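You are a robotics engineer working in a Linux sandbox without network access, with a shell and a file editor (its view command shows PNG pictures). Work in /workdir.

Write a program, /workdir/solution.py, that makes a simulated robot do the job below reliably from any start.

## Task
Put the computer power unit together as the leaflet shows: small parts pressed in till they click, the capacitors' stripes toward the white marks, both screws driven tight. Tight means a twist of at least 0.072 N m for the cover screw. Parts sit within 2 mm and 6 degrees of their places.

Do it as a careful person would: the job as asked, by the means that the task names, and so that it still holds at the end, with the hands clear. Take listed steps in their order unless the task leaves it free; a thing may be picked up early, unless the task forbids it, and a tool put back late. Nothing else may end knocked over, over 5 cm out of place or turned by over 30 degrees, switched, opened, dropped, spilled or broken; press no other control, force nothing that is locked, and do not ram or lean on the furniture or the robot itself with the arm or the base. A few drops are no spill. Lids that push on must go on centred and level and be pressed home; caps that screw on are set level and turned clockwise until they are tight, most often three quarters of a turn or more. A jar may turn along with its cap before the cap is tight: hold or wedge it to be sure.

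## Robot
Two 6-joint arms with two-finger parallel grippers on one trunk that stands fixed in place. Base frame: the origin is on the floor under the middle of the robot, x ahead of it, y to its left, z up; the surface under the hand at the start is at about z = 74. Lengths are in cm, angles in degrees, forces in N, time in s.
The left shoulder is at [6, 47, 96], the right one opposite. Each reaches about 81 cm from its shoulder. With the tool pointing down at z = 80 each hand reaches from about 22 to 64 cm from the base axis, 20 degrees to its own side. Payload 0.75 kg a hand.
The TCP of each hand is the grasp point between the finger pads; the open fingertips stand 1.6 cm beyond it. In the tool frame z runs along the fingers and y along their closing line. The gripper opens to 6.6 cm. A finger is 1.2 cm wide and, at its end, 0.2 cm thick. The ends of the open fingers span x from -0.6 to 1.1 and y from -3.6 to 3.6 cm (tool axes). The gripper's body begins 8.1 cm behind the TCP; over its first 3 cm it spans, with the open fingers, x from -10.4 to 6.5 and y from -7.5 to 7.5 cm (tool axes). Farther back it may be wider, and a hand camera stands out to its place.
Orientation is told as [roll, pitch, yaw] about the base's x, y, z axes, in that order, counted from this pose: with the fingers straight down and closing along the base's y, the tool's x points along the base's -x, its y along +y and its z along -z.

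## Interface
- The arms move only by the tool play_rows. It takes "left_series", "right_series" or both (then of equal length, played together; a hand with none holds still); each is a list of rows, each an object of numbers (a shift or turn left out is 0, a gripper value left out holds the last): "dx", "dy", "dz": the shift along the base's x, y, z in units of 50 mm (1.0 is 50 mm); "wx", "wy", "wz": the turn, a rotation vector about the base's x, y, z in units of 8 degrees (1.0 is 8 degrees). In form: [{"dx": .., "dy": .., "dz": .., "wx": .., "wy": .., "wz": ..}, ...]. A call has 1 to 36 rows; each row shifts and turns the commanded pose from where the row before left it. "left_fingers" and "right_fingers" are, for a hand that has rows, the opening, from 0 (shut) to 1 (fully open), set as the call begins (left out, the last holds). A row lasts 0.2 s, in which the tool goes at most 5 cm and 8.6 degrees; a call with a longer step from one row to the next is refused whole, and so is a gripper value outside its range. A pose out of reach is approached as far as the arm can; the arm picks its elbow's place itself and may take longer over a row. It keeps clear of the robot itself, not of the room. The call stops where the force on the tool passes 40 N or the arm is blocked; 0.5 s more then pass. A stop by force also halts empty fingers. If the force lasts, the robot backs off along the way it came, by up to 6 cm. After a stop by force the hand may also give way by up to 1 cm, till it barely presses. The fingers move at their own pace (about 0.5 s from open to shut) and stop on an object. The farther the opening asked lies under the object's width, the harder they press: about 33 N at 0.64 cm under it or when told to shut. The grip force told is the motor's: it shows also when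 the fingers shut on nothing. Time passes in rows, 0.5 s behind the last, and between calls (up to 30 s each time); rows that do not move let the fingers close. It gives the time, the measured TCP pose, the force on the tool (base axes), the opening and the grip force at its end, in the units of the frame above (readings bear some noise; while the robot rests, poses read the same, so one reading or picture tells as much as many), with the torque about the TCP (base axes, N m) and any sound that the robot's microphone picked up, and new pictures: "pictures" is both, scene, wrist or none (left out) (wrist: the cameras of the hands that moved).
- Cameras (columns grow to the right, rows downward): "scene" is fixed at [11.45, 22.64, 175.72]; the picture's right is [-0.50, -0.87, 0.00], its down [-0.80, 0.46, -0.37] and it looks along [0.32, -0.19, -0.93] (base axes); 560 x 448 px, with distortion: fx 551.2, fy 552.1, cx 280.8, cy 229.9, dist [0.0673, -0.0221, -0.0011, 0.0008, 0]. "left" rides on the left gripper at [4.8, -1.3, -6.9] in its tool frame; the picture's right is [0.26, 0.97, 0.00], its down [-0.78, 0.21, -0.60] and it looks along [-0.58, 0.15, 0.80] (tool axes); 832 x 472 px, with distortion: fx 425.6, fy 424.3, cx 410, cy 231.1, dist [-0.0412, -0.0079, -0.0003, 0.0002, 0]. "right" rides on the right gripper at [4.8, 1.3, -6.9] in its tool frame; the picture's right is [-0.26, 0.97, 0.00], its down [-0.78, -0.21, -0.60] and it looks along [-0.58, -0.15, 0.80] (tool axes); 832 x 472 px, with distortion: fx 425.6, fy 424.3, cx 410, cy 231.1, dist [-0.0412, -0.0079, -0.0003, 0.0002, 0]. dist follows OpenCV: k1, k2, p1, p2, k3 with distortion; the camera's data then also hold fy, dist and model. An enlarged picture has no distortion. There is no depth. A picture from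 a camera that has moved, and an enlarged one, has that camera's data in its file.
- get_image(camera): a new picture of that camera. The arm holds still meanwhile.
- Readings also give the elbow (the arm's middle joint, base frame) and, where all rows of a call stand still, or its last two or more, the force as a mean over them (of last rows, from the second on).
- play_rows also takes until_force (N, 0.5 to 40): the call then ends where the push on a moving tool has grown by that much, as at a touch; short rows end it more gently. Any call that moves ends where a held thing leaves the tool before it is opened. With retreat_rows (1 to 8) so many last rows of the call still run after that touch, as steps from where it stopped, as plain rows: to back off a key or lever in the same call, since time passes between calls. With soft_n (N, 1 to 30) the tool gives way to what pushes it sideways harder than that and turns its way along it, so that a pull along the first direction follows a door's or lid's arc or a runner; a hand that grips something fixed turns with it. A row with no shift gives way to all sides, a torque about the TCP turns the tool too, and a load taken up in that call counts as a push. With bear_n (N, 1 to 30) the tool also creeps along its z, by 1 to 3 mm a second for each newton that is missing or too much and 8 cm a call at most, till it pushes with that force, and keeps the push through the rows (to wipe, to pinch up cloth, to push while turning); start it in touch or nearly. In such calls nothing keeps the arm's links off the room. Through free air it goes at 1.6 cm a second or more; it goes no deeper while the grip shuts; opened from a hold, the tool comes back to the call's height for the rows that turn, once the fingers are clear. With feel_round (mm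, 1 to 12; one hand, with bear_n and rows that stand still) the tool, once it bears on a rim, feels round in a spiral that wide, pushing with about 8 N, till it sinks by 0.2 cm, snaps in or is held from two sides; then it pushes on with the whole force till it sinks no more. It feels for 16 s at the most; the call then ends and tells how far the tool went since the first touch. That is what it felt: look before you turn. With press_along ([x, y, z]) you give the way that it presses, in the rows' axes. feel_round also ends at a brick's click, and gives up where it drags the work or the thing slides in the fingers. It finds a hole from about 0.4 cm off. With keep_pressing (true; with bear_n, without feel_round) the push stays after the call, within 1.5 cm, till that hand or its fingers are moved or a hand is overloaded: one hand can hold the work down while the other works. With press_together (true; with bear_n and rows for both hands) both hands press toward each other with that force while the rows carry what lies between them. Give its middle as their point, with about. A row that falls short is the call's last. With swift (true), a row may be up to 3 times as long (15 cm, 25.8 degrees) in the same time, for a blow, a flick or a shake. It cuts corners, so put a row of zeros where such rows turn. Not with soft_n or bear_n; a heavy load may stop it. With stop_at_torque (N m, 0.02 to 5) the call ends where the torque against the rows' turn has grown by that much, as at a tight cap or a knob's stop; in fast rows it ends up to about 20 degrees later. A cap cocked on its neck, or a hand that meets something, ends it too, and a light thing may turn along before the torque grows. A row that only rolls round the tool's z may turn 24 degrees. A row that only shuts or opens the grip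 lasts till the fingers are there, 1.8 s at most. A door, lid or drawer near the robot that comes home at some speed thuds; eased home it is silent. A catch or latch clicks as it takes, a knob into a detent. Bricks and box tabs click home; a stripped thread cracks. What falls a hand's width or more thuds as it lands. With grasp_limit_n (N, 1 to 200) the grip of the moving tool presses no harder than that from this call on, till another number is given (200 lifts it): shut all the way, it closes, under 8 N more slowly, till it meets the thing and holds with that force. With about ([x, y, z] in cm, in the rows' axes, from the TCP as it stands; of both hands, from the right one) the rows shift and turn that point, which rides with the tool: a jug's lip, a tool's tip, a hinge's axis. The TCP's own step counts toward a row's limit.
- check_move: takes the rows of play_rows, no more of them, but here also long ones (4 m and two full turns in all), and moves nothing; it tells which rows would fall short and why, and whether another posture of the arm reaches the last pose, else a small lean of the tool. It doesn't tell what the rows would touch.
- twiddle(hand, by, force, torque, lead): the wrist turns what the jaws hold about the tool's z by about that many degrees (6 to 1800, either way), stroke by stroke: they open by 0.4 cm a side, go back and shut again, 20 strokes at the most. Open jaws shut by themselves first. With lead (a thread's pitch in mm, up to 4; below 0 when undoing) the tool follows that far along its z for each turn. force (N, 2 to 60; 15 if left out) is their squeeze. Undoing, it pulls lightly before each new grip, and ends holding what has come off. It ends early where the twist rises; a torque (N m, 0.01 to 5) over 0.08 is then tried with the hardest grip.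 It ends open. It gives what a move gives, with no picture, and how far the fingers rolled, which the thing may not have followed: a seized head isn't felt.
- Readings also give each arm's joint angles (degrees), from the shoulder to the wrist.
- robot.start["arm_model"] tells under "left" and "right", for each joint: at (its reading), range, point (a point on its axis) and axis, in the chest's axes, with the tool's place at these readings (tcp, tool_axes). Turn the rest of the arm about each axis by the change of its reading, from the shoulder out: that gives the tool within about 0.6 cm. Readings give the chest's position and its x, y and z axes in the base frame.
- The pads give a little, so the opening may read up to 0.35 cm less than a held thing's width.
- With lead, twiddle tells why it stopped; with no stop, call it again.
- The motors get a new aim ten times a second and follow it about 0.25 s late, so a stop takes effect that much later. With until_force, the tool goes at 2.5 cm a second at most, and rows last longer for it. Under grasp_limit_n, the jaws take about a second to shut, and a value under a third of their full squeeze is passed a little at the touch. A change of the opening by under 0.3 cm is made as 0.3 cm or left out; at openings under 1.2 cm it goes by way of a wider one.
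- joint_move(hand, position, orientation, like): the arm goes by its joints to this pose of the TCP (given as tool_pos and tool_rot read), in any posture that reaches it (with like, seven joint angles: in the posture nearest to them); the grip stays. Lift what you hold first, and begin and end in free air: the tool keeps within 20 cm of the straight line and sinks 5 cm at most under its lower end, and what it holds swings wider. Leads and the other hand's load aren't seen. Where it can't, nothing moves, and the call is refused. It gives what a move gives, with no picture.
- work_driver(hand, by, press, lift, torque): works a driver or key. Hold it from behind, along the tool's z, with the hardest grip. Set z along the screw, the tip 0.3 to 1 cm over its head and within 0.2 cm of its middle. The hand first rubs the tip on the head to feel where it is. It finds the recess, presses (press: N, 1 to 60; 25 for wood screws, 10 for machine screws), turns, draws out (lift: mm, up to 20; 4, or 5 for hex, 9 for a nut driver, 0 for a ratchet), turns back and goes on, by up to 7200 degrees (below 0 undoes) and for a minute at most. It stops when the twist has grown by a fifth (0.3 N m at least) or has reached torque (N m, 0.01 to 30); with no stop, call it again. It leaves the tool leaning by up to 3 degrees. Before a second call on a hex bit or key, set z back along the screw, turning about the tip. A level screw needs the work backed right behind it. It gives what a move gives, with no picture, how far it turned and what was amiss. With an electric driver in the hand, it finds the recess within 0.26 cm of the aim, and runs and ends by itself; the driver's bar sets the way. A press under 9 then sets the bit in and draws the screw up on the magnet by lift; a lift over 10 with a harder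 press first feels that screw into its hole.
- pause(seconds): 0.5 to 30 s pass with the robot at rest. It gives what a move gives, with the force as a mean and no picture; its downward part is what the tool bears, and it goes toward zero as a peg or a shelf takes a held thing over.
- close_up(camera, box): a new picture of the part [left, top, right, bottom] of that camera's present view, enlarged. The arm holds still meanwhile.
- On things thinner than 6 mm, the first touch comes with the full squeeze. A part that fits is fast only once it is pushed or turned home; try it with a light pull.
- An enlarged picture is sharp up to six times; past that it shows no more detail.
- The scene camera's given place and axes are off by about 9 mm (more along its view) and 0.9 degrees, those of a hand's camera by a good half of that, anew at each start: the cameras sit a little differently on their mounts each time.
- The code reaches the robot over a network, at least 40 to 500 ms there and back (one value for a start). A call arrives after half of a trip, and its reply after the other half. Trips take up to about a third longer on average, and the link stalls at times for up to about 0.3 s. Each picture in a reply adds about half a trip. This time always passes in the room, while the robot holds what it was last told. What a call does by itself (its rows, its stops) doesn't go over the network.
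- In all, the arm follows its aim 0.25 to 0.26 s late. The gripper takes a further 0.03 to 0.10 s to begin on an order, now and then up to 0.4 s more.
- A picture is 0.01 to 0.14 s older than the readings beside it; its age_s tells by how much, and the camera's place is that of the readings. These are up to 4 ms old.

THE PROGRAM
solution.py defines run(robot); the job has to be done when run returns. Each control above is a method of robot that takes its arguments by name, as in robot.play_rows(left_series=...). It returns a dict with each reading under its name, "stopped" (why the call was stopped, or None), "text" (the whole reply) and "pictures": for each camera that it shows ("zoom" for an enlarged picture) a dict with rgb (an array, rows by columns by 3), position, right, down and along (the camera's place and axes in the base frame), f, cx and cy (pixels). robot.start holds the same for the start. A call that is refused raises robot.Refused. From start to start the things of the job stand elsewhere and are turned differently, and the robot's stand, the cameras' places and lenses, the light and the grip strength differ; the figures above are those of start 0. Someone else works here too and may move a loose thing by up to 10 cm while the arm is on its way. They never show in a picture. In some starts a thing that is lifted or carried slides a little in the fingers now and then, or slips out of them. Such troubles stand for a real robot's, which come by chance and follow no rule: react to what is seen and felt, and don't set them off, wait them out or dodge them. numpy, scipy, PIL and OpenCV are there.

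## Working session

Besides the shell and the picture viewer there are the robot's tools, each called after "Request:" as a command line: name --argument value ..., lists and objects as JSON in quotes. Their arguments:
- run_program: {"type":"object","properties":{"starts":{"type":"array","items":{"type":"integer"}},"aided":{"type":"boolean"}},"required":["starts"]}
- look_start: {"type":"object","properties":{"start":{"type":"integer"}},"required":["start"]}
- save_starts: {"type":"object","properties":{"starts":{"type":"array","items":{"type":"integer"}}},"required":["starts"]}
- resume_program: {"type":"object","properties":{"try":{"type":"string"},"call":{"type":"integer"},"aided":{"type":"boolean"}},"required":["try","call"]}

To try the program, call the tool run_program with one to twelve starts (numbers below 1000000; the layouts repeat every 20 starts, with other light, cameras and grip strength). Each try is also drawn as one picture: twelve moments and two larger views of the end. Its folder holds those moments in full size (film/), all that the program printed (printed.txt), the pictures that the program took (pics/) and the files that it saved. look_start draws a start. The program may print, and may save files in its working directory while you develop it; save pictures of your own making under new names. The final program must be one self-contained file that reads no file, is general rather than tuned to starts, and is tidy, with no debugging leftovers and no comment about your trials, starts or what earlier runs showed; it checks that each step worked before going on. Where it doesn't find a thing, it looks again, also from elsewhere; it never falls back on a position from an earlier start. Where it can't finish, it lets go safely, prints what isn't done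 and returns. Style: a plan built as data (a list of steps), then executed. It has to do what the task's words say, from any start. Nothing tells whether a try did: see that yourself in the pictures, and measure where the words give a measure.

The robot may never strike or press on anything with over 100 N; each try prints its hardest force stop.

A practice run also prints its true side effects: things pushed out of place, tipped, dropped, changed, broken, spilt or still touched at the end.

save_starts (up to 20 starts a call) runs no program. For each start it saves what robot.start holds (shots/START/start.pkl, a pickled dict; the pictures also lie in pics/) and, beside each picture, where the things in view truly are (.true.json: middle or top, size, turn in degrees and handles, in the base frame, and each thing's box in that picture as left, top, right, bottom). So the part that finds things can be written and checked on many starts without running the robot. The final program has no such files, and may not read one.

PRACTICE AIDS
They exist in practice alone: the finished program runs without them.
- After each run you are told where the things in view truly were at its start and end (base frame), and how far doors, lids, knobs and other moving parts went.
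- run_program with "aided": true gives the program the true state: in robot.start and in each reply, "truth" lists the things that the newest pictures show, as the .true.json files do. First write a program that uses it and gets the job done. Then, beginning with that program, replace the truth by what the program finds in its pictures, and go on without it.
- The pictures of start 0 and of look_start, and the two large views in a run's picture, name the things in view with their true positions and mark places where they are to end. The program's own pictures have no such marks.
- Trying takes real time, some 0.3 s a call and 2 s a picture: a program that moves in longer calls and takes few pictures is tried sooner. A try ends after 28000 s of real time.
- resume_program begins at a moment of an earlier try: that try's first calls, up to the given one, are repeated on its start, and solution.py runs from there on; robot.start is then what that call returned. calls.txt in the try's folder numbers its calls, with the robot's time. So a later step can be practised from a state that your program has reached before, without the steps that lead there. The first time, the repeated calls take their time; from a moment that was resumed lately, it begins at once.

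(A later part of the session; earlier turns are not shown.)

```bash
cd /workdir && cat src/d_vision.py src/e_arm.py
```

```text
from collections import namedtuple

# ---------------------------------------------------------------- seeing
# Things are found by drawing their meshes as a camera should see them and moving
# them until the drawn edges lie on the edges in the picture.

# A mesh that rides on the pose named frame; a blind one only hides what is behind it.
Body = namedtuple('Body', 'mesh frame offset blind', defaults=(np.eye(4), False))
# A belief that frame lies at mean, relative to parent; spread is the covariance in the parent's axes.
Belief = namedtuple('Belief', 'frame parent mean spread')

OPPONENT = np.array([[0.3, 0.3, 0.3], [1.0, 0.0, -1.0], [0.58, -1.16, 0.58]], np.float32)
PAINT_RGB = np.array([paint[:3] for paint in PAINTS.values()], np.float32)
PAINT_SURE = np.array([paint[3] for paint in PAINTS.values()])


def tones(rgb):
    """Brightness and two hues on a log scale, where casts and shadows are mere offsets."""
    return np.log(np.asarray(rgb, np.float32) + 14.0) @ OPPONENT.T


def look_up(image, pixels):
    flat = np.asarray(pixels, np.float32).reshape(-1, 2)
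    padded = np.zeros((-(-len(flat) // 4096) * 4096 or 4096, 2), np.float32)
    padded[:len(flat)] = flat
    values = cv2.remap(image, padded.reshape(-1, 4096, 2), None, cv2.INTER_LINEAR, borderMode=cv2.BORDER_REPLICATE)
    return values.reshape(len(padded), -1)[:len(flat)].reshape(pixels.shape[:-1] + image.shape[2:])


def spread_of(*deviations):
    return np.diag(np.square(np.asarray(deviations, float)))


def both(rotation):
    return np.kron(np.eye(2), rotation[:3, :3])


def lever(arm):
    """Takes a step about one point to the same step about a point arm away."""
    result = np.eye(6)
    result[:3, 3:] = np.radians(np.cross(np.eye(3), arm).T)
    return result


class View:
    """A picture without distortion, from a camera that rides at mount on the pose named frame."""

    def __init__(self, picture, frame, mount, bodies=()):
        self.frame, self.mount, self.bodies = frame, mount, list(bodies)
        self.f, self.centre = float(picture['f']), np.array([picture['cx'], picture['cy']], float)
        self.rgb = np.ascontiguousarray(picture['rgb'])
        self.height, self.width = self.rgb.shape[:2]
        self.zoom = math.sqrt(self.f / 425)
        if 'dist' in picture:
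            lens = np.array([[self.f, 0, self.centre[0]], [0, picture['fy'], self.centre[1]], [0, 0, 1]])
            ideal = np.array([[self.f, 0, self.centre[0]], [0, self.f, self.centre[1]], [0, 0, 1]])
            maps = cv2.initUndistortRectifyMap(lens, np.asarray(picture['dist'], float), None, ideal,
                                               (self.width, self.height), cv2.CV_32FC1)
            self.rgb = cv2.remap(self.rgb, *maps, cv2.INTER_CUBIC, borderMode=cv2.BORDER_REPLICATE)
        self.tones = tones(cv2.GaussianBlur(self.rgb.astype(np.float32), (0, 0), 0.7))

    def camera(self, poses):
        return poses[self.frame] @ self.mount

    def pixels(self, local):
        return self.f * local[..., :2] / np.maximum(local[..., 2:], 0.05) + self.centre

    def project(self, poses, points):
        return self.pixels(carry(inverse(self.camera(poses)), points))

    def on_level(self, poses, pixels, height):
        """Where the rays through these pixels meet a level plane."""
        camera = self.camera(poses)
        pixels = np.asarray(pixels, float)
        rays = np.concatenate([(pixels - self.centre) / self.f, np.ones(pixels.shape[:-1] + (1,))], -1) @ camera[:3, :3].T
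        return camera[:3, 3] + rays * ((height - camera[2, 3]) / np.minimum(rays[..., 2:], -1e-3))

    def holds(self, pixels, margin=0):
        return ((pixels >= margin) & (pixels <= (self.width - 1 - margin, self.height - 1 - margin))).all(-1)


def ranges(starts, counts):
    """The runs start, start + 1, ... joined, and the run that each number belongs to."""
    run = np.repeat(np.arange(len(counts)), counts)
    return np.arange(len(run)) + np.repeat(starts - np.cumsum(counts) + counts, counts), run


def rasterize(view, triangles):
    """Index (-1 for none) and depth of the nearest triangle at each pixel."""
    width, height = view.width, view.height
    seen = view.pixels(triangles)
    ahead = triangles[..., 2].min(1) > 0.05
    low, high = seen.min(1), seen.max(1)
    top = np.where(ahead, np.clip(np.ceil(low[:, 1]), 0, height), 0).astype(int)
    bottom = np.where(ahead, np.clip(np.floor(high[:, 1]) + 1, 0, height), height).astype(int)
    borders = np.cross(np.roll(triangles, -1, 1), np.roll(triangles, -2, 1))
    volume = np.einsum('ij,ij->i', triangles[:, 0], borders[:, 0])
    shown = (volume < -1e-9) & (triangles[..., 2].max(1) > 0.05) & ~(ahead & ((high[:, 0] < 0) | (low[:, 0] > width)))
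    borders /= np.where(shown, volume, 1.0)[:, None, None]
    rows, face = ranges(top, np.where(shown, bottom - top, 0))
    slope = borders[face, :, 0] / view.f
    level = (borders[face, :, 1] * ((rows - view.centre[1]) / view.f)[:, None] + borders[face, :, 2]
             - slope * view.centre[0])
    slope = np.where(np.abs(slope) < 1e-12, 1e-12, slope)
    crossing = -level / slope
    left = np.clip(np.ceil(np.where(slope > 0, crossing, -1e9).max(1) - 1e-6), 0, width).astype(int)
    right = np.clip(np.floor(np.where(slope < 0, crossing, 1e9).min(1) + 1e-6) + 1, 0, width).astype(int)
    columns, span = ranges(left, np.maximum(right - left, 0))
    nearness = slope.sum(1)[span] * columns + level.sum(1)[span]
    keys = np.zeros(width * height, np.int64)
    np.maximum.at(keys, (rows * width)[span] + columns, ((nearness * 1e9).astype(np.int64) << 20) + face[span] + 1)
    keys = keys.reshape(height, width)
    return (keys & 0xFFFFF) - 1, 1e9 / np.maximum(keys >> 20, 1e5)


class Drawing:
    """What a view should show, with points sampled along the edges that are in plain sight."""

    def __init__(self, view, bodies, poses, spacing=5.0):
        bodies = bodies + view.bodies
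        self.view, self.bodies = view, bodies
        to_camera = inverse(view.camera(poses))
        places = [poses[body.frame] @ body.offset for body in bodies]
        points = [carry(to_camera @ place, body.mesh.points) for body, place in zip(bodies, places)]
        triangles = [p[body.mesh.faces] for body, p in zip(bodies, points)]
        face, self.depth = rasterize(view, np.vstack(triangles))
        upward = np.concatenate([body.mesh.normals @ place[2, :3] for body, place in zip(bodies, places)] + [[1.0]])
        paint = np.concatenate([body.mesh.paint for body in bodies] + [[list(PAINTS).index('table')]])
        owner = np.repeat(np.r_[np.arange(len(bodies)), -1], [len(t) for t in triangles] + [1])
        self.face_rgb = PAINT_RGB[paint] * (0.62 + 0.38 * np.clip(upward, -0.3, 1.0))[:, None]
        self.face, self.owner, self.paint = face, owner[face], paint[face]
        blind = np.array([body.blind for body in bodies] + [False])
        self.hidden = cv2.dilate(blind[self.owner].astype(np.uint8), np.ones((7, 7), np.uint8)) > 0

        found = [self.sample(k, points[k], triangles[k], spacing) for k, body in enumerate(bodies) if not body.blind]
        body, edge, part, local, direction = (np.concatenate(column) for column in zip(*found))
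        at = view.pixels(local)
        along = view.pixels(local + 0.01 * direction) - at
        normal = along[:, ::-1] * (1, -1) / np.maximum(np.linalg.norm(along, axis=1, keepdims=True), 1e-9)
        beside = np.rint(at[:, None] + normal[:, None] * np.array([-2.6, -1.1, 1.1, 2.6])[:, None]).astype(int)
        column, row = beside[..., 0], beside[..., 1]
        faces = face[row, column]
        shade = tones(self.face_rgb)[faces]
        contrast = (shade[:, 2] + shade[:, 3] - shade[:, 0] - shade[:, 1]) / 2
        strength = np.linalg.norm(contrast, axis=1)
        paints = paint[faces]
        depths = self.depth[row[:, 1:3], column[:, 1:3]]
        stepped = np.abs(depths[:, 0] - depths[:, 1]) > 0.4
        keep = ((depths.max(1) > local[:, 2] * (1 - 2.5 / view.f) - 0.04)
                & (owner[faces[:, 1:3]] == body[:, None]).any(1) & ~self.hidden[row, column].any(1)
                & (paints[:, 0] == paints[:, 1]) & (paints[:, 2] == paints[:, 3])
                & ((strength > 0.08) | stepped))
        unlike = paints[:, 1] != paints[:, 2]
        sure = PAINT_SURE[paints[:, 1:3]].all(1)
        self.trust = np.where(unlike, np.where(sure, 1.0, 0.7), 0.35)[keep]
        self.signed = (sure & (strength > np.where(unlike, 0.15, 0.25)))[keep]
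        self.contrast = (np.where(strength[:, None] > 0.08, contrast, X) / np.maximum(strength, 0.08)[:, None])[keep]
        self.contrast /= np.linalg.norm(self.contrast, axis=1, keepdims=True)
        self.body, self.edge, self.part, self.normal = body[keep], edge[keep], part[keep], normal[keep]
        self.frames = np.array([b.frame for b in bodies])[self.body]
        self.anchored = local[keep]
        for frame in set(self.frames):
            mine = self.frames == frame
            self.anchored[mine] = carry(inverse(to_camera @ poses[frame]), self.anchored[mine])
        self.targets = self.scores = self.fit = None

    def sample(self, index, points, triangles, spacing):
        mesh, view = self.bodies[index].mesh, self.view
        facing = np.einsum('ij,ij->i', np.cross(triangles[:, 1], triangles[:, 2]), triangles[:, 0]) < 0
        sides = facing[mesh.sides]
        edges = np.flatnonzero(np.where(mesh.sharp, sides.any(1), sides[:, 0] != sides[:, 1]))
        a, b = points[mesh.edges[edges, 0]], points[mesh.edges[edges, 1]]
        length = np.linalg.norm(view.pixels(a) - view.pixels(b), axis=1) / spacing
        counts = np.minimum(np.floor(length + (edges * 0.618) % 1), 600).astype(int)
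        step, run = ranges(np.zeros(len(edges), int), counts)
        part = (step + 0.5) / counts[run]
        local = a[run] + part[:, None] * (b - a)[run]
        keep = (local[:, 2] > 1.0) & view.holds(view.pixels(local), 5)
        direction = (b - a) / np.maximum(np.linalg.norm(b - a, axis=1, keepdims=True), 1e-9)
        return np.full(keep.sum(), index), edges[run][keep], part[keep], local[keep], direction[run][keep]

    def image(self):
        return self.face_rgb[self.face]

    def locate(self, poses):
        """The edge points in the world, in the camera's axes and in the picture."""
        world = np.empty_like(self.anchored)
        for frame in set(self.frames):
            mine = self.frames == frame
            world[mine] = carry(poses[frame], self.anchored[mine])
        local = carry(inverse(self.view.camera(poses)), world)
        return world, local, self.view.pixels(local)

    def share(self, frame):
        """For each point: 1 if it rides on the frame, -1 if the camera does, 0 if both or neither."""
        return (self.frames == frame).astype(float) - (self.view.frame == frame)

    def drift(self, poses, local):
        """How each point moves in the picture for a shift in the world."""
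        axes = self.view.camera(poses)[:3, :3].T
        return (axes[:2] - (local[:, :2] / local[:, 2:])[:, :, None] * axes[2]) * (self.view.f / local[:, 2])[:, None, None]

    def match(self, poses, reach):
        """Note the likeliest edges in the picture within reach pixels across each point."""
        at = self.locate(poses)[2]
        steps = np.arange(-int(reach) - 2, int(reach) + 3)
        line = at[:, None] + self.normal[:, None] * steps[:, None]
        along = 1.6 * self.normal[:, None, ::-1] * (1, -1)
        profile = look_up(self.view.tones, np.stack([line - along, line, line + along])).mean(0)
        change = profile[:, 2:] - profile[:, :-2]
        size = np.linalg.norm(change, axis=2)
        agreed = np.einsum('ijk,ik->ij', change, self.contrast)
        response = np.where(self.signed[:, None], agreed - 0.3 * np.sqrt(np.maximum(size**2 - agreed**2, 0)), size)
        before, here, after = response[:, :-2], response[:, 1:-1], response[:, 2:]
        peaks = np.where((here >= before) & (here > after), here - np.where(self.signed, 0.015, 0.03)[:, None], 0)
        best = np.argsort(-peaks, axis=1)[:, :4]
        before, here, after, peaks = (np.take_along_axis(v, best, 1) for v in (before, here, after, peaks))
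        offset = steps[2:-2][best] + np.clip((after - before) / np.maximum(2 * (2 * here - before - after), 1e-6), -0.5, 0.5)
        self.targets = np.einsum('ij,ij->i', at, self.normal)[:, None] + offset
        peaks = np.maximum(peaks, 0) * self.view.holds(at, 2)[:, None]
        self.scores = peaks / (peaks + 0.08)

    def pull(self, poses, names, blur):
        """Normal equations of this view for the free poses, with matches weighed at blur pixels."""
        world, local, at = self.locate(poses)
        misses = self.targets - np.einsum('ij,ij->i', at, self.normal)[:, None]
        width = np.hypot(blur * self.view.zoom, 0.015 * self.view.f / local[:, 2])
        shares = self.scores**2 * np.exp(-0.5 * (misses / width[:, None])**2)
        total = shares.sum(1)
        self.fit = total / (total + 0.06)
        self.miss = (shares * misses).sum(1) / np.maximum(total, 1e-12)
        weight = self.trust * self.fit
        crowd = np.bincount(self.body, weight, len(self.bodies))[self.body]
        self.weight = 0.25 * weight / (1.0 + crowd / 60.0) / width**2
        across = np.einsum('ij,ijk->ik', self.normal, self.drift(poses, local))
        rows = np.hstack([self.share(name)[:, None] * np.c_[across, np.radians(np.cross(world - poses[name][:3, 3], across))]
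                          for name in names])
        return rows.T @ (rows * self.weight[:, None]), rows.T @ (self.weight * self.miss)


def belief_pull(belief, poses, names):
    """The miss of a belief and its change with each free pose, in the parent's axes."""
    parent, child = poses[belief.parent], poses[belief.frame]
    axes = both(parent).T
    rows = np.zeros((6, 6 * len(names)))
    for k, name in enumerate(names):
        if name == belief.frame:
            rows[:, 6 * k:6 * k + 6] = axes
        elif name == belief.parent:
            rows[:, 6 * k:6 * k + 6] = -axes @ lever(child[:3, 3] - parent[:3, 3])
    return axes @ gap(child, parent @ belief.mean), rows


class Fit:
    """Poses that best explain some views, given beliefs about the free ones."""

    def __init__(self, views, bodies, poses, beliefs):
        self.views, self.bodies, self.poses, self.beliefs = views, bodies, dict(poses), beliefs
        self.names = list(dict.fromkeys(belief.frame for belief in beliefs))
        self.drawings, self.spread = [], None

    def draw(self):
        self.drawings = [Drawing(view, self.bodies, self.poses) for view in self.views]
        return self

    def equations(self, blur=None):
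        matrix, vector = np.zeros((6 * len(self.names),) * 2), np.zeros(6 * len(self.names))
        for belief in self.beliefs:
            miss, rows = belief_pull(belief, self.poses, self.names)
            weighed = rows.T @ np.linalg.inv(belief.spread)
            matrix, vector = matrix + weighed @ rows, vector + weighed @ miss
        for drawing in self.drawings if blur else ():
            more = drawing.pull(self.poses, self.names, blur)
            matrix, vector = matrix + more[0], vector + more[1]
        return matrix, vector

    def move(self, step):
        for name, part in zip(self.names, step.reshape(-1, 6)):
            self.poses[name] = nudged(self.poses[name], part)

    def carry_along(self, frame, moved):
        """Put a frame at a new pose, together with the frames that rest on it."""
        change = moved @ inverse(self.poses[frame])
        for name in self.riders(frame):
            self.poses[name] = change @ self.poses[name]

    def riders(self, frame):
        return [frame] + [name for b in self.beliefs if b.parent == frame for name in self.riders(b.frame)]

    def settle(self, reach, finest=0.8):
        for drawing in self.drawings:
            drawing.match(self.poses, reach * drawing.view.zoom)
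        for blur in np.geomspace(max(reach / 2.5, finest), max(finest, reach / 10), 8):
            matrix, vector = self.equations(blur)
            self.move(np.linalg.solve(matrix, vector))
        self.spread = np.linalg.inv(matrix)
        return self

    def refine(self, *reaches):
        for reach in reaches:
            self.draw().settle(reach)
        return self

    def search(self, frame, spread, scales=(6.0, 3.0), tries=1500):
        """Move one pose to the best of many drawn at random, comparing blurred pictures."""
        random = np.random.default_rng(0)
        for scale in scales:
            probes = [self.probe(drawing, frame, scale) for drawing in self.draw().drawings]
            probes = [probe for probe in probes if len(probe[1])]
            if not probes:
                break
            weights = np.linalg.inv(spread)
            steps = random.multivariate_normal(np.zeros(6), spread, tries)
            steps[0] = 0
            for shrink in (0.3, 0.15, 0.07, 0.0):
                score = sum(self.likeness(steps, *probe) for probe in probes) / len(probes)
                score -= 0.002 * np.einsum('ij,jk,ik->i', steps, weights, steps)
                best = steps[np.argsort(-score)[:20]]
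                steps = np.vstack([best, np.repeat(best, tries // 40, 0)])
                steps[20:] += shrink * random.multivariate_normal(np.zeros(6), spread, len(steps) - 20)
            self.carry_along(frame, nudged(self.poses[frame], best[0]))
            spread = spread * 0.16
        return self

    def probe(self, drawing, frame, scale):
        def slopes(image):
            soft = cv2.GaussianBlur(cv2.resize(image, None, fx=0.5, fy=0.5, interpolation=cv2.INTER_AREA), (0, 0), scale / 2)
            slope = np.dstack([cv2.Sobel(soft, cv2.CV_32F, 1, 0), cv2.Sobel(soft, cv2.CV_32F, 0, 1)]) * scale / 8
            return slope / (np.linalg.norm(slope, axis=2, keepdims=True) + 0.06)

        world, local, at = drawing.locate(self.poses)
        share = sum(drawing.share(name) for name in self.riders(frame))
        drift = drawing.drift(self.poses, local) * share[:, None, None]
        motion = np.concatenate([drift, np.radians(np.cross((world - self.poses[frame][:3, 3])[:, None], drift))], 2)
        moving = np.flatnonzero(share)
        moving = moving[::max(1, len(moving) // 400)]
        expected = slopes(tones(drawing.image()))[tuple((at[moving, ::-1] / 2).astype(int).T)]
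        seen = np.pad(slopes(drawing.view.tones), ((1, 1), (1, 1), (0, 0)))
        return seen, at[moving], motion[moving], expected * drawing.trust[moving, None]

    @staticmethod
    def likeness(steps, seen, at, motion, expected):
        moved = (at.ravel() + steps @ motion.reshape(-1, 6).T).reshape(len(steps), -1, 2) / 2 + 1.25
        column = np.clip(moved[..., 0], 0, seen.shape[1] - 1).astype(int)
        row = np.clip(moved[..., 1], 0, seen.shape[0] - 1).astype(int)
        return np.einsum('ijk,jk->i', seen[row, column], expected) / max(np.square(expected).sum(), 1e-6)

    def support(self, *frames):
        """Which share of the edges of some frames' bodies (or of all) was found, and how many there are."""
        found = count = 0.0
        for drawing in self.drawings:
            mine = np.isin(drawing.frames, frames, invert=not frames)
            found += (drawing.trust * drawing.fit)[mine].sum()
            count += drawing.trust[mine].sum()
        return found / max(count, 1.0), count

    def belief(self, frame, parent='world'):
        """What is now known of a frame, relative to a parent."""
        mean = inverse(self.poses[parent]) @ self.poses[frame]
        rows = belief_pull(Belief(frame, parent, mean, None), self.poses, self.names)[1]
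        return Belief(frame, parent, mean, rows @ self.spread @ rows.T)
# ---------------------------------------------------------------- arms

SIDES = {'left': 1, 'right': -1}
FULL_OPENING = 6.6
ROW_SHIFT, ROW_TURN = 5.0, 8.0
FRICTION_BAND = np.array([0.2, 0.58, 0.24, 0.06, 0.05, 0.15])
ROCKING = np.array([0, 0, 0, 0, 0, 1.2])
GRAVITY_SAG = np.array([0.0, 0.0, -0.9, 0.0, 0.3, 0.0])
STIFFNESS = np.array([0.75, 4.6, 4.0, 0.33, 0.65, 0.18])
WANDER = np.array([0.05, 0.05, 0.05, 0.2, 0.2, 0.2])


class Trouble(Exception):
    """A step went wrong; the text tells how."""


def camera_pose(picture):
    axes = np.c_[picture['right'], picture['down'], picture['along']]
    return pose(picture['position'], Rotation.from_matrix(axes).as_matrix())


def rows_between(start, end):
    step = gap(start, end) / np.repeat([ROW_SHIFT, ROW_TURN], 3)
    count = int(max(norm(step[:3]), norm(step[3:])) / 0.95) + 1
    return [dict(zip(('dx', 'dy', 'dz', 'wx', 'wy', 'wz'), (step / count).tolist()))] * count


class Motors:
    """Drives an arm by its joint readings.

    A joint moves only once its command is ahead of it by its friction band. That
    lead is tracked, and is added to each move in the way that the joint has to go.
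    """

    def __init__(self, robot, side):
        self.robot, self.side = robot, side
        self.kinematics = Kinematics((6.0, 47.0 * SIDES[side], 96.0), -SIDES[side])
        self.lead, self.clicks = np.zeros(6), 0
        self.read(robot.start)

    def read(self, reply):
        side = self.side
        rotation = Rotation.from_euler('xyz', reply[side + '_tool_rot'], degrees=True).as_matrix() @ DOWN
        self.reply, self.reading = reply, pose(reply[side + '_tool_pos'], rotation)
        self.joints = self.kinematics.backward(self.reading)
        self.opening = reply[side + '_gripper_width']
        self.force = np.array(reply.get(side + '_mean force', reply[side + '_force']))
        self.clicks += 'snap' in reply['text'] or 'click' in reply['text']

    def rows(self, commands):
        tools = [self.kinematics.forward(q + GRAVITY_SAG) for q in [self.joints + self.lead, *commands]]
        return [row for start, end in zip(tools, tools[1:]) for row in rows_between(start, end)]

    def play(self, commands, fine=False, **options):
        """Lead the command through these joint angles; tells whether every row was played.

        The robot ignores steps under about a millimetre, so fine moves rock the hand a little as they go.
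        """
        if fine:
            commands = [q + ROCKING * (-1)**k for k, q in enumerate(commands + commands[-1:])] + commands[-1:]
        rows = self.rows(commands)
        for first in range(0, len(rows), 36):
            self.read(self.robot.play_rows(**{self.side + '_series': rows[first:first + 36]}, **options))
            if self.reply['stopped'] or 'out of reach' in self.reply['text']:
                self.lead = np.zeros(6)
                return False
        self.lead = commands[-1] - self.joints
        return True

    def follow(self, path, touching=False, **options):
        """Move along these joint angles; tells whether every row was played."""
        band = FRICTION_BAND * (1, norm((self.reading[:3, 3] - self.kinematics.shoulder)[:2]) / 50, 1, 1, 1, 1)
        lead, way, commands = self.lead, np.zeros(6), []
        last = turned = self.joints
        for joints in path:
            now = np.where(np.abs(joints - last) > 0.03, np.sign(joints - last), 0)
            turned = np.where(now * way < 0, last, turned)
            way, last = np.where(now, now, way), np.where(now, joints, last)
            lead = np.where(now, now * np.maximum(band, now * lead), lead)
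            commands.append(joints + lead)
        if not self.play(commands + commands[-1:], **options):
            return False
        if not touching:
            self.lead = np.where((self.joints - turned) * way > 0.1, way * band, self.lead)
        return True

    def set_opening(self, width, wait=3):
        fingers = {self.side + '_fingers': float(np.clip(width / FULL_OPENING, 0, 1))}
        self.play([self.joints + self.lead] * wait, **fingers)

    def gape(self):
        """The true gap between the fingers; the reading is less while they squeeze."""
        return self.opening + 0.15 * (self.reply[self.side + '_finger_force'] > 15)

    def may_reach(self, joints):
        """Whether the robot finds this posture clear of its own body."""
        step = gap(self.reading, self.kinematics.forward(joints)) / np.repeat([ROW_SHIFT, ROW_TURN], 3)
        row = dict(zip(('dx', 'dy', 'dz', 'wx', 'wy', 'wz'), step.tolist()))
        return 'every row' in self.robot.check_move(**{self.side + '_series': [row]})['text']


class Arm(Motors):
    """An arm in the world's axes. A Kalman filter learns, from each look, where the hand truly is.

    Its state holds four errors of six numbers each: of the robot's stand, of the
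    joint readings, of the hand on the wrist, and a small rest that wanders as the arm moves.
    """

    def __init__(self, robot, side):
        self.errors, self.stand = np.zeros(24), np.eye(4)
        self.doubt = spread_of(1.5, 1.5, 1, 0.4, 0.4, 2, *[2.0] * 6, *[0.12] * 3, *[0.7] * 3, *WANDER)
        self.reading = None
        super().__init__(robot, side)
        self.mount = inverse(self.reading) @ camera_pose(robot.start['pictures'][side])

    def read(self, reply):
        before = self.reading
        super().read(reply)
        if before is not None:
            kept = math.exp(-norm(gap(before, self.reading) / np.repeat([8.0, 25.0], 3)))
            fade = np.r_[np.ones(18), np.full(6, kept)]
            self.errors *= fade
            self.doubt *= np.outer(fade, fade)
            self.doubt[18:, 18:] += (1 - kept**2) * spread_of(*WANDER)

    def ends(self):
        stand, _, hand, wander = self.errors.reshape(4, 6)
        return nudged(np.eye(4), stand) @ self.stand, nudged(np.eye(4), hand + wander)

    def tool(self, joints=None):
        stand, hand = self.ends()
        return stand @ self.kinematics.forward((self.joints if joints is None else joints) + self.errors[6:12]) @ hand

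    def joints_for(self, tools):
        stand, hand = self.ends()
        return self.kinematics.backward(inverse(stand) @ tools @ inverse(hand)) - self.errors[6:12]

    def jacobian(self, joints=None):
        joints = self.joints if joints is None else joints
        return both(self.ends()[0]) @ self.kinematics.jacobian(joints + self.errors[6:12])

    def sensitivity(self):
        tool = self.tool()
        return np.hstack([lever(tool[:3, 3]), self.jacobian(), both(tool), both(tool)])

    def belief(self):
        rows = self.sensitivity()
        return Belief(self.side, 'world', self.tool(), rows @ self.doubt @ rows.T)

    def learn(self, belief):
        """Take over what a fit made of this arm's own belief."""
        rows, before = self.sensitivity(), self.belief().spread
        gain = self.doubt @ rows.T @ np.linalg.inv(before)
        for _ in range(3):
            self.errors += gain @ gap(self.tool(), belief.mean)
        self.doubt -= gain @ (before - belief.spread) @ gain.T
```

```bash
cd /workdir && cat src/f_terrain.py src/g_scene.py src/i_grasp.py
```

```text
# ---------------------------------------------------------------- keeping clear

MARGINS = np.array([0.1, 0.2, 0.4, 0.8, 1.5, 2.5, 4.5])


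def lattice(xs, ys, zs, spacing):
    """Points on the faces of a box."""
    axes = [np.linspace(a, b, int(math.ceil((b - a) / spacing)) + 1) for a, b in (xs, ys, zs)]
    points = corners(*axes)
    return points[((points == points.min(0)) | (points == points.max(0))).any(1)]


def finger_outline():
    """Points on the finger of the +y side, with the grade of margin that each needs."""
    points = []
    for z in (1.6, 1.25, 0.9, 0.45, 0.0, -0.6, -1.2, -2.0, -2.8, -3.6):
        part = (1.6 - z) / 5.2
        for x in np.linspace(-0.2 - 1.8 * part, 0.8 + 1.2 * part, 3 + int(3 * part)):
            points += [(x, y, z, 0 if z > -0.1 else 1) for y in (0.5 * part, 0.16 + 2.25 * part)]
    knuckle = lattice((-2.8, 2.8), (0.55, 3.2), (-7.0, -4.5), 1.4)
    return np.vstack([points, np.c_[knuckle, np.full(len(knuckle), 2)]])


FINGER = finger_outline()
PALM = np.vstack([np.c_[points, np.full(len(points), grade)] for points, grade in (
    (lattice((-3.1, 3.1), (-7.5, 7.5), (-9.6, -7.2), 1.6), 3),
    (lattice((3.1, 6.5), (-2.6, 2.6), (-9.6, -6.9), 1.8), 3),
    (lattice((-2.1, 2.1), (-2.1, 2.1), (-2.3, 0), 1.5) @ turn(-25 * Y) + (-8.25, 0, -10.4), 3),
    (lattice((-3.0, 3.0), (-3.0, 3.0), (-22.0, -10.0), 3.0), 4))])


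def hand_outline(opening):
    finger = FINGER + (0, opening / 2, 0, 0)
    return np.vstack([finger, finger * (1, -1, 1, 1), PALM])


def surface_points(mesh, count):
    """Points strewn evenly over a mesh, the face of each, and the area that each stands for."""
    a, b, c = (mesh.points[mesh.faces[:, k]] for k in range(3))
    areas = np.cumsum(np.linalg.norm(np.cross(b - a, c - a), axis=1) / 2)
    face = np.searchsorted(areas, (np.arange(count) + 0.5) / count * areas[-1])
    u, v = np.sqrt(np.arange(count) * 0.7549 % 1)[:, None], (np.arange(count) * 0.5698 % 1)[:, None]
    return a[face] * (1 - u) + b[face] * u * (1 - v) + c[face] * u * v, face, areas[-1] / count


class Terrain:
    """How high things stand over each spot. What clears it may also rise straight up."""

    CELL, CORNER, SHAPE = 0.1, np.array([-40.0, -60.0]), (800, 1200)

    def __init__(self, things):
        heights = np.full(self.SHAPE, -1.2, np.float32)
        tops = np.vstack([carry(place, mesh.points)[mesh.faces[mesh.normals @ place[2, :3] > -0.01]]
                          for mesh, place in things])
        outlines = np.rint((tops[..., 1::-1] - self.CORNER[::-1]) / self.CELL * 16).astype(np.int32)
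        levels = tops[..., 2].max(1)
        for k in np.argsort(levels):
            cv2.fillConvexPoly(heights, outlines[k], float(levels[k]), shift=4)
        self.heights, self.grown = heights, np.empty((len(MARGINS), *self.SHAPE), np.float32)
        reached = 0
        for grade, margin in enumerate(MARGINS):
            for reached in range(reached + 1, round(margin / self.CELL) + 1):
                shape = cv2.MORPH_CROSS if reached % 2 else cv2.MORPH_RECT
                heights = cv2.dilate(heights, cv2.getStructuringElement(shape, (3, 3)))
            self.grown[grade] = heights + 0.8 * margin

    def cells(self, points):
        cells = np.clip((points[..., :2] - self.CORNER) / self.CELL + 0.5, 0, np.subtract(self.SHAPE, 1)).astype(int)
        return cells[..., 0], cells[..., 1]

    def room(self, points, grades):
        """How far each point lies over the terrain grown by the margin of its grade."""
        return points[..., 2] - self.grown[(np.minimum(grades, len(MARGINS) - 1), *self.cells(points))]

    def clearance(self, tools, outline, extra=0):
        """The least room of an outline, for each of a stack of poses."""
        points = outline[:, :3] @ np.swapaxes(tools[:, :3, :3], 1, 2) + tools[:, None, :3, 3]
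        return self.room(points, outline[:, 3].astype(int) + extra).min(1)

    def forearm_clearance(self, arm, joints):
        swing, upper = np.radians(arm.kinematics.sense * joints[:, 0]), np.radians(joints[:, 1] + UPPER_ARM_BEND)
        lower = np.radians(joints[:, 1] + joints[:, 2])
        along = np.linspace(0.3, 1.0, 6) * FOREARM
        out = UPPER_ARM * np.sin(upper)[:, None] + np.sin(lower)[:, None] * along
        up = UPPER_ARM * np.cos(upper)[:, None] + np.cos(lower)[:, None] * along
        points = np.stack([out * np.cos(swing)[:, None], out * np.sin(swing)[:, None], up - 2.0], -1)
        return self.room(carry(arm.ends()[0], points + arm.kinematics.shoulder), 6).min(1)

    def in_sight(self, eyes, target):
        """Whether the target can be seen from each of these places."""
        rays = eyes - target
        steps = np.arange(1.0, 20.0, 0.2)[:, None, None] * rays / np.linalg.norm(rays, axis=1, keepdims=True) + target
        return (steps[..., 2] > self.heights[self.cells(steps)]).all(0)


def strain(joints):
    """How awkward postures are; infinite where the arm cannot hold them or steer well."""
    with np.errstate(invalid='ignore'):
        slack = np.minimum(joints - JOINT_LOW, JOINT_HIGH - joints).min(-1)
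        stretch = joints[..., 2] - UPPER_ARM_BEND
        usable = (slack > 3) & (stretch > 14) & (joints[..., 4] > 12)
        cost = (np.maximum(35 - stretch, 0) / 20)**2 + (np.maximum(30 - joints[..., 4], 0) / 18)**2
        cost += (np.maximum(15 - slack, 0) / 12)**2 + (joints[..., 3] / 150)**2
    return np.where(usable, cost, np.inf)


def eased(count):
    return (1 - np.cos(np.linspace(0, np.pi, count + 1)[1:])) / 2


def straight(arm, start, end, pace=1.0):
    """Joint angles along the straight line between two poses, a row apart."""
    step = gap(start, end)
    count = int(1.6 * max(norm(step[:3]) / pace, norm(step[3:]) / (3 * pace))) + 1
    return arm.joints_for(np.array([nudged(start, step * part) for part in eased(count)]))


def arch(start, end, rise):
    """Joint angles from one posture to another, with the shoulder raised on the way."""
    count = int(1.6 * max(np.abs((end - start) * (2.2, 2.2, 1.5, 1, 1, 0.7)).max() / 9, rise / 3)) + 2
    parts = eased(count)
    path = start + parts[:, None] * (end - start)
    lift = rise * 2 * np.sqrt(parts * (1 - parts))
    path[:, 1] -= lift
    path[:, 4] = np.clip(path[:, 4] + lift * np.cos(np.radians(path[:, 3])), 5, JOINT_HIGH[4] - 3)
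    return path


def way_to(arm, goal, terrain, outline):
    """Joint angles that lead to a pose: straight up, over everything, and straight down."""
    def stairs(tool):
        lifts = np.array([0.0, 1.5, 3.0, 5.0, 7.0, 9.0, 12.0])
        tools = np.array([shifted(tool, lift * Z) for lift in lifts])
        joints = arm.joints_for(tools)
        fine = (terrain.clearance(tools, outline, 2) > 0) & (joints[:, 2] > UPPER_ARM_BEND + 8)
        fine &= (joints > JOINT_LOW).all(1) & (joints < JOINT_HIGH).all(1)
        return list(zip(lifts[fine], tools[fine], joints[fine]))[:3]

    start = arm.tool()
    choices = [(up[0] + down[0] + 0.7 * rise, up, down, rise)
               for up in stairs(start) for down in stairs(goal) for rise in (0, 4, 8, 13, 19, 27)]
    for _, up, down, rise in sorted(choices, key=lambda choice: choice[0]):
        path = arch(up[2], down[2], rise)
        dense = np.linspace(np.vstack([up[2], path[:-1]]), path, 3, endpoint=False).reshape(-1, 6)
        tools = np.array([arm.tool(joints) for joints in dense])
        away = np.minimum(*[np.linalg.norm(tools[:, :3, 3] - end[1][:3, 3], axis=1) for end in (up, down)]) > 4
        if (terrain.clearance(tools, outline, 2).min() > -0.1 and terrain.forearm_clearance(arm, dense).min() > 0
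                and (terrain.clearance(tools, outline, 3)[away] > 0).all()):
            return [*(straight(arm, start, up[1]) if up[0] else ()), *path,
                    *(straight(arm, down[1], goal) if down[0] else ())]
    return None
# ---------------------------------------------------------------- what is where

MESHES = {name: Mesh(solids) for name, solids in dict(
    bench=bench_solids(), case=case_solids(), board=board_solids(), fuse=fuse_solids(), choke=choke_solids(),
    card=card_solids(), capacitor=capacitor_solids(), fan=fan_solids(), cover=cover_solids(), screw=screw_solids(),
    driver=driver_solids(), finger=finger_solids(), finger2=mirrored(finger_solids()), knuckle=knuckle_solids(),
    knuckle2=mirrored(knuckle_solids())).items()}
LEAFLET = Mesh([solid for k in range(9) for solid in box((17 + 1.5 * k, 40), (-34, 34), (-1, 3 * k + 2.5), 'white')])
TRUNK = Mesh(box((-5, 17.2), (-62, 62), (70, 83.5), 'black'))
UNSEEN = Mesh(box((-15, 15), (-38, 42), (0, 9.3), 'black'))
BENCH_HEIGHT = 75.2

# Where the kit's holders keep their parts, and how closely.
HELD_READY = {
    'case': (pose((1, 0, 0)), (0.06, 0.06, 0.01, 0.05, 0.05, 0.5)),
    'board': (pose((6, 17.1, 1.36)), (0.1, 0.1, 0.03, 0.3, 0.3, 1)),
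    'fuse': (pose((-11.5, 17, 1.1)), (0.03, 0.05, 0.03, 1, 0.1, 1)),
    'card': (pose((-11.5, 26.5, 0.3)), (0.08, 0.05, 0.03, 1, 3, 2)),
    'driver': (pose((*DRIVER_STAND, 0)), (0.3, 0.3, 0.1, 3, 3, 0.1)),
}
LEAST_DOUBT = spread_of(0.01, 0.01, 0.01, 0.1, 0.1, 0.1)


def kind_of(name):
    return name.split()[0]


def finger_bodies(frame, opening, blind):
    return [Body(MESHES[name + suffix], frame, pose(sign * opening / 2 * Y), blind or name == 'knuckle')
            for name in ('finger', 'knuckle') for suffix, sign in (('', 1), ('2', -1))]


def locate_bench(views):
    """The pose of the work board in the base frame: the oblong that covers the most brown."""
    xs, ys = np.arange(-10, 110, 0.5), np.arange(-70, 80, 0.5)
    ground = np.stack(np.broadcast_arrays(xs[:, None], ys, BENCH_HEIGHT), -1)
    votes = np.zeros(ground.shape[:2], np.float32)
    for view in views:
        lit, hues = view.tones[..., 0] > 3.45, view.tones[..., 1:]
        hues = hues - np.median(hues[lit & (hues[..., 0] < np.median(hues[lit][:, 0]))], 0)
        brown = np.square((hues - (0.42, 0.04)) / (0.13, 0.05)).sum(-1) < 2.4
        pixels = view.project({'base': np.eye(4)}, ground)
        votes += look_up(np.float32(brown - 0.5 * (lit & (hues[..., 0] < 0.2))), pixels) * view.holds(pixels)
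    around = corners(*[np.arange(-45, 45.1, 0.5)] * 2, [0]).reshape(181, 181, 3)
    best = []
    for yaw in range(-12, 13, 2):
        outside = (np.abs(around @ turn(yaw * Z)[:, :2]) - (15, 38)).max(-1)
        shape = np.float32(2.0 * (outside < 0) - (outside < 4))
        _, score, _, (column, row) = cv2.minMaxLoc(cv2.filter2D(votes, -1, shape, borderType=cv2.BORDER_CONSTANT))
        best.append((score, xs[row], ys[column], yaw))
    _, x, y, yaw = max(best)
    return pose((x, y, BENCH_HEIGHT), turn(yaw * Z))


class Scene:
    """Beliefs about the parts, kept true by the pictures of the hand cameras."""

    def __init__(self, robot):
        self.robot = robot
        self.arms = {side: Arm(robot, side) for side in SIDES}
        self.beliefs = {name: Belief(name, 'world', place, spread_of(*doubt)) for name, (place, doubt) in HELD_READY.items()}
        self.surveyed = False

    def pose_of(self, name):
        if name in self.beliefs:
            return self.pose_of(self.beliefs[name].parent) @ self.beliefs[name].mean
        return self.arms[name].tool() if name in self.arms else np.eye(4)

    def poses(self):
        return {name: self.pose_of(name) for name in ['world', *self.arms, *self.beliefs]}

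    def bodies(self, without=()):
        return [Body(MESHES['bench'], 'world')] + [
            Body(MESHES[kind_of(name)], name) for name in self.beliefs if name not in without]

    def put(self, name, parent, place, doubt):
        """Believe that a part lies at this place in the world and from now on rides on parent."""
        self.beliefs[name] = Belief(name, parent, inverse(self.pose_of(parent)) @ place, spread_of(*doubt))

    def loosen(self, name):
        """Allow that a part has been nudged since it was last seen."""
        belief = self.beliefs[name]
        self.beliefs[name] = belief._replace(spread=belief.spread + spread_of(0.06, 0.06, 0.03, 0.7, 0.7, 1.5))

    def terrain(self, arm, without=(), added=()):
        held = [name for name, belief in self.beliefs.items() if belief.parent in self.arms]
        things = [(body.mesh, self.pose_of(body.frame)) for body in self.bodies([*held, *without])]
        things += [(LEAFLET, np.eye(4)), (TRUNK, arm.ends()[0])] + [(UNSEEN, np.eye(4))] * (not self.surveyed)
        return Terrain([*things, *added])

    def view(self, arm, around=None):
        """A new picture from a hand's camera, enlarged to take in some points if they are given."""
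        if around is None:
            picture = self.robot.get_image(camera=arm.side)['pictures'][arm.side]
        else:
            picture = self.robot.close_up(camera=arm.side, box=self.zoom_box(arm, around))['pictures']['zoom']
        return View(picture, arm.side, arm.mount, finger_bodies(arm.side, arm.gape(), True))

    def zoom_box(self, arm, points):
        wide = self.robot.start['pictures'][arm.side]
        size = np.array(wide['rgb'].shape[1::-1])
        local = carry(inverse(arm.tool() @ arm.mount), points)
        pixels = wide['f'] * local[:, :2] / np.maximum(local[:, 2:], 2.0) + (wide['cx'], wide['cy'])
        low, high = np.clip(pixels.min(0), 0, size), np.clip(pixels.max(0), 0, size)
        half = size / 2 * np.clip(((high - low) / size).max(), 0.25, 1.0)
        middle = np.clip((low + high) / 2, half, size - half)
        return [int(value) for value in (*(middle - half), *(middle + half))]

    def fit(self, arm, views):
        return Fit(views, self.bodies(), self.poses(), [arm.belief(), *self.beliefs.values()])

    def adopt(self, arm, fit):
        arm.learn(fit.belief(arm.side))
        for name, old in self.beliefs.items():
            new = fit.belief(name, old.parent)
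            self.beliefs[name] = new._replace(spread=new.spread + LEAST_DOUBT * (np.diag(new.spread) < 0.98 * np.diag(old.spread)))

    def look(self, arm, around=None, wide=True, held=None):
        """Bring the beliefs in line with new pictures: a wide one, and one enlarged around some points."""
        views = [self.view(arm)] if wide else []
        if around is not None:
            views.append(self.view(arm, around))
        fit, doubt = self.fit(arm, views), arm.belief().spread
        if np.trace(doubt[:3, :3]) > 0.3**2:
            fit.search(arm.side, doubt, (8, 4))
        fit.refine(10, 6, 4)
        if not self.registered(fit):
            fit = self.fit(arm, views).search(arm.side, 9 * doubt, (8, 4)).refine(10, 6, 4)
        if held and fit.support(held)[0] < 0.55:
            slack = both(fit.poses[arm.side]) @ spread_of(0.25, 0.03, 0.25, 2, 12, 2) @ both(fit.poses[arm.side]).T
            again = Fit(views, fit.bodies, fit.poses, fit.beliefs).search(held, slack, (12, 6)).refine(8, 5, 4)
            fit = max(fit, again, key=lambda candidate: candidate.support(held)[0])
        if self.registered(fit):
            self.adopt(arm, fit)
        return fit

    @staticmethod
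    def registered(fit):
        share, count = fit.support('world', 'case', 'board')
        return share > 0.5 or count < 40

    def outline_of(self, name, margin=0.0, place=None):
        """The corners of a box around a part."""
        points = MESHES[kind_of(name)].points
        return carry(self.pose_of(name) if place is None else place, corners(*zip(points.min(0) - margin, points.max(0) + margin)))

    def calibrate_camera(self, arm):
        """Find where a camera sits on its hand from how the fingers show; returns a view with open fingers."""
        views = []
        for opening in (1.2, 2.6, 4.4, FULL_OPENING):
            arm.set_opening(opening)
            picture = self.robot.get_image(camera=arm.side)['pictures'][arm.side]
            views.append(View(picture, 'camera', np.eye(4), finger_bodies('hand', arm.opening, False)))
        belief = Belief('camera', 'hand', arm.mount, spread_of(0.5, 0.5, 0.5, 0.5, 0.5, 0.5))
        fit = Fit(views, [], {'hand': np.eye(4), 'camera': arm.mount}, [belief])
        fit.search('camera', belief.spread, (12, 6)).refine(20, 10, 6, 4)
        if fit.support()[0] < 0.6:
            raise Trouble(f'the {arm.side} camera does not show its fingers clearly')
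        arm.mount = fit.poses['camera']
        return picture

    def register(self, arm, picture):
        """Find the work board in an arm's first picture, and with it the arm's place in the world."""
        own = View(picture, 'base', arm.reading @ arm.mount)
        fixed = self.robot.get_image(camera='scene')['pictures']['scene']
        fixed = View(fixed, 'base', camera_pose(fixed))
        stands = [other.ends()[0] for other in self.arms.values() if other.errors.any()]
        stands += [inverse(locate_bench(views)) for views in ([own], [own, fixed], [fixed])]
        view, tries = View(picture, arm.side, arm.mount, finger_bodies(arm.side, arm.opening, True)), []
        for arm.stand in stands:
            fit = self.fit(arm, [view]).search(arm.side, arm.belief().spread, (16, 8, 4)).refine(12, 8, 5, 4)
            tries.append((fit.support()[0] * (fit.support()[1] > 150), arm.stand, fit))
            if tries[-1][0] > 0.7:
                break
        support, arm.stand, fit = max(tries, key=lambda entry: entry[0])
        if support < 0.58:
            raise Trouble(f'the {arm.side} camera does not show the work board')
        self.adopt(arm, fit)
        return fit
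# ---------------------------------------------------------------- choosing grasps

# The fingers close on point along one of the axes. Their tips go one of the depths past
# it, and they lean about the closing line by up to lean from the part's own upright.
Grip = namedtuple('Grip', 'point axes width depths lean')
Grasp = namedtuple('Grasp', 'tool point axis width cost')
Move = namedtuple('Move', 'arm grasp target final')

BESIDE_STRIPE = [turn(angle * Z) @ Y for angle in (0, -15, 15, -30, 30, -45, 45)]
GRIPS = {
    'board': [Grip((-0.09, -0.64, 2.9), [X], 2.92, (0.7,), 45)],
    'fuse': [Grip((0, 0, 0), [turn(angle * Y) @ X for angle in (0, -10, 10, -20, 20)], 0.62, (0.45,), 30)],
    'choke': [Grip((0, 0, 1.95), [X], 2.66, (0.5, 0.25, 0.1), 135), Grip((0, 0, 2.4), [Y], 1.1, (0.7,), 30)],
    'card': [Grip((0, 0, 3.7), [X], 0.52, (0.7,), 45)],
    'capacitor': [Grip((0, 0, 3.0), BESIDE_STRIPE, 2.14, (0.6, 0.35), 135)],
    'fan': [Grip((0, 0, 7.5), [Y], 2.52, (0.5, 0.25), 45)],
    'cover': [Grip((0, 0, 8.7), [X], 4.25, (0.65, 0.45), 37.5)],
    'screw': [Grip((0, 0, 1.36), [X], 0.9, (0.3, 0.15, 0.0), 135)],
}
PAD_MIDDLE, FINGER_END, LEAST_PLAY = 0.3, 1.6, 0.35
STEEPEST_LEAN, RESTAGING = 62, 2.5


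def is_upright(place):
    return place[2, 2] > 0.9


def grasps_of(kind, upright):
    """Poses of the tool in a part's own axes."""
    grasps = []
    for grip in GRIPS[kind]:
        most = min(grip.lean, 45) if upright else grip.lean
        for axis in grip.axes if upright or kind == 'fuse' else grip.axes[:1]:
            for lean in np.arange(-most, most + 1, 7.5):
                along = turn(lean * axis) @ unit(axis * axis[2] - Z)
                for side in (axis, -axis):
                    rotation = np.c_[np.cross(side, along), side, along]
                    for rank, depth in enumerate(grip.depths):
                        tool = pose(grip.point - rotation @ (PAD_MIDDLE, 0, FINGER_END - depth), rotation)
                        grasps.append(Grasp(tool, np.array(grip.point), side, grip.width, 0.25 * rank))
    return grasps


def grasp_costs(arm, terrain, places, grasps, lift, banned):
    """How awkward each grasp is for a part at each of these places; infinite where it cannot be."""
    tools = places[:, None] @ np.array([grasp.tool for grasp in grasps])
    leans = np.degrees(np.arccos(np.clip(-tools[..., 2, 2], -1, 1)))
    cost = np.where(leans < STEEPEST_LEAN, (leans / 45)**4 + (leans / 60)**2 + (tools[..., 2, 1] / 0.4)**2, np.inf)
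    for side, tool in banned:
        near = (np.abs(tools[..., :3, :3] - tool[:3, :3]).max((-1, -2)) < 0.1) & (np.abs(tools - tool)[..., 3].max(-1) < 1.5)
        cost[near & (side == arm.side)] += 6
    widths = np.array([grasp.width for grasp in grasps]) + np.zeros(cost.shape)
    for width in np.unique(widths):
        rows, columns = np.nonzero(np.isfinite(cost) & (widths == width))
        for first in range(0, len(rows), 2000):
            mine = rows[first:first + 2000], columns[first:first + 2000]
            cost[mine] += stance_costs(arm, terrain, tools[mine], min(width + 2 * LEAST_PLAY, FULL_OPENING), lift)
    return cost


def stance_costs(arm, terrain, tools, opening, lift):
    joints = arm.joints_for(tools)
    cost = 0.5 * (strain(joints) + strain(arm.joints_for(tools + lift * np.outer(np.r_[Z, 0], (0, 0, 0, 1)))))
    outline = hand_outline(opening)
    fine = np.flatnonzero(np.isfinite(cost))
    cost[fine[terrain.forearm_clearance(arm, joints[fine]) < 0]] = np.inf
    for extra, penalty in ((0, np.inf), (1, 1.0), (2, 0.3)):
        fine = np.flatnonzero(np.isfinite(cost))
        raised = outline + np.outer(outline[:, 3] == 0, (0, 0, -0.8 * (MARGINS[extra] - MARGINS[0]), 0))
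        cost[fine[terrain.clearance(tools[fine], raised, extra) < 0]] += penalty
    return cost


def staging_places(kind, terrain, rests):
    """Poses in which a part can be set down on free stretches of the bench."""
    free = cv2.distanceTransform(np.uint8(np.abs(terrain.heights) < 0.05), cv2.DIST_L2, 3) * terrain.CELL
    free, places = np.minimum(cv2.blur(free, (5, 5)), 4.5), []
    points = surface_points(MESHES[kind], 60)[0]
    while True:
        _, room, _, (column, row) = cv2.minMaxLoc(free)
        if room < 1.8:
            return np.array(places).reshape(-1, 4, 4)
        cv2.circle(free, (column, row), 50, 0, -1)
        spot = (*(terrain.CORNER + terrain.CELL * np.array([row, column])), 0)
        for place in [pose(spot, turn(yaw * Z)) @ rest for rest in rests for yaw in range(0, 360, 15)]:
            if terrain.grown[(2, *terrain.cells(carry(place, points)))].max() < 0.8 * MARGINS[2] + 0.05:
                places.append(place)


def plan_move(scene, name, goals, lift, banned, straight_from=lambda place: True):
    """The first move on the cheapest way of a part to one of its goals, set down in between where need be."""
    kind, here = kind_of(name), scene.pose_of(name)
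    grasps, arms = grasps_of(kind, is_upright(here) and kind != 'screw'), list(scene.arms.values())

    def costs(places, height, **changes):
        return np.hstack([grasp_costs(arm, scene.terrain(arm, **changes), places, grasps, height, banned) for arm in arms])

    start = costs(here[None], 3.0)[0] + np.tile([grasp.cost for grasp in grasps], len(arms))
    ends = costs(goals, lift, without=[name], added=[(MESHES[kind], goals[0])])
    total = start + ends.min(0) + (0 if straight_from(here) else np.inf)
    best = int(np.argmin(total))
    move, least = Move(arms[best // len(grasps)], grasps[best % len(grasps)], goals[np.argmin(ends[:, best])], True), total[best]
    if kind in LOOSE and least > start.min() + ends.min() + RESTAGING:
        places = staging_places(kind, scene.terrain(arms[0], without=[name]), LOOSE[kind][1])
        stops = costs(places, 3.0, without=[name]) + 0.01 * np.linalg.norm(places[:, :3, 3] - here[:3, 3], axis=1)[:, None]
        again = stops + np.tile([grasp.cost for grasp in grasps], len(arms)) + RESTAGING
        onward = direct = np.where([straight_from(place) for place in places], (again + ends.min(0)).min(1), np.inf)
        for _ in range(2):
            onward = np.minimum(direct, (again + (stops + onward[:, None]).min(0, initial=np.inf)).min(1))
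        ways = start + stops + onward[:, None]
        if ways.min(initial=np.inf) < least:
            stop, best = np.unravel_index(np.argmin(ways), ways.shape)
            move, least = Move(arms[best // len(grasps)], grasps[best % len(grasps)], places[stop], False), ways.min()
    if not np.isfinite(least):
        raise Trouble(f'no grasp takes the {name} to its place')
    return move, least
```

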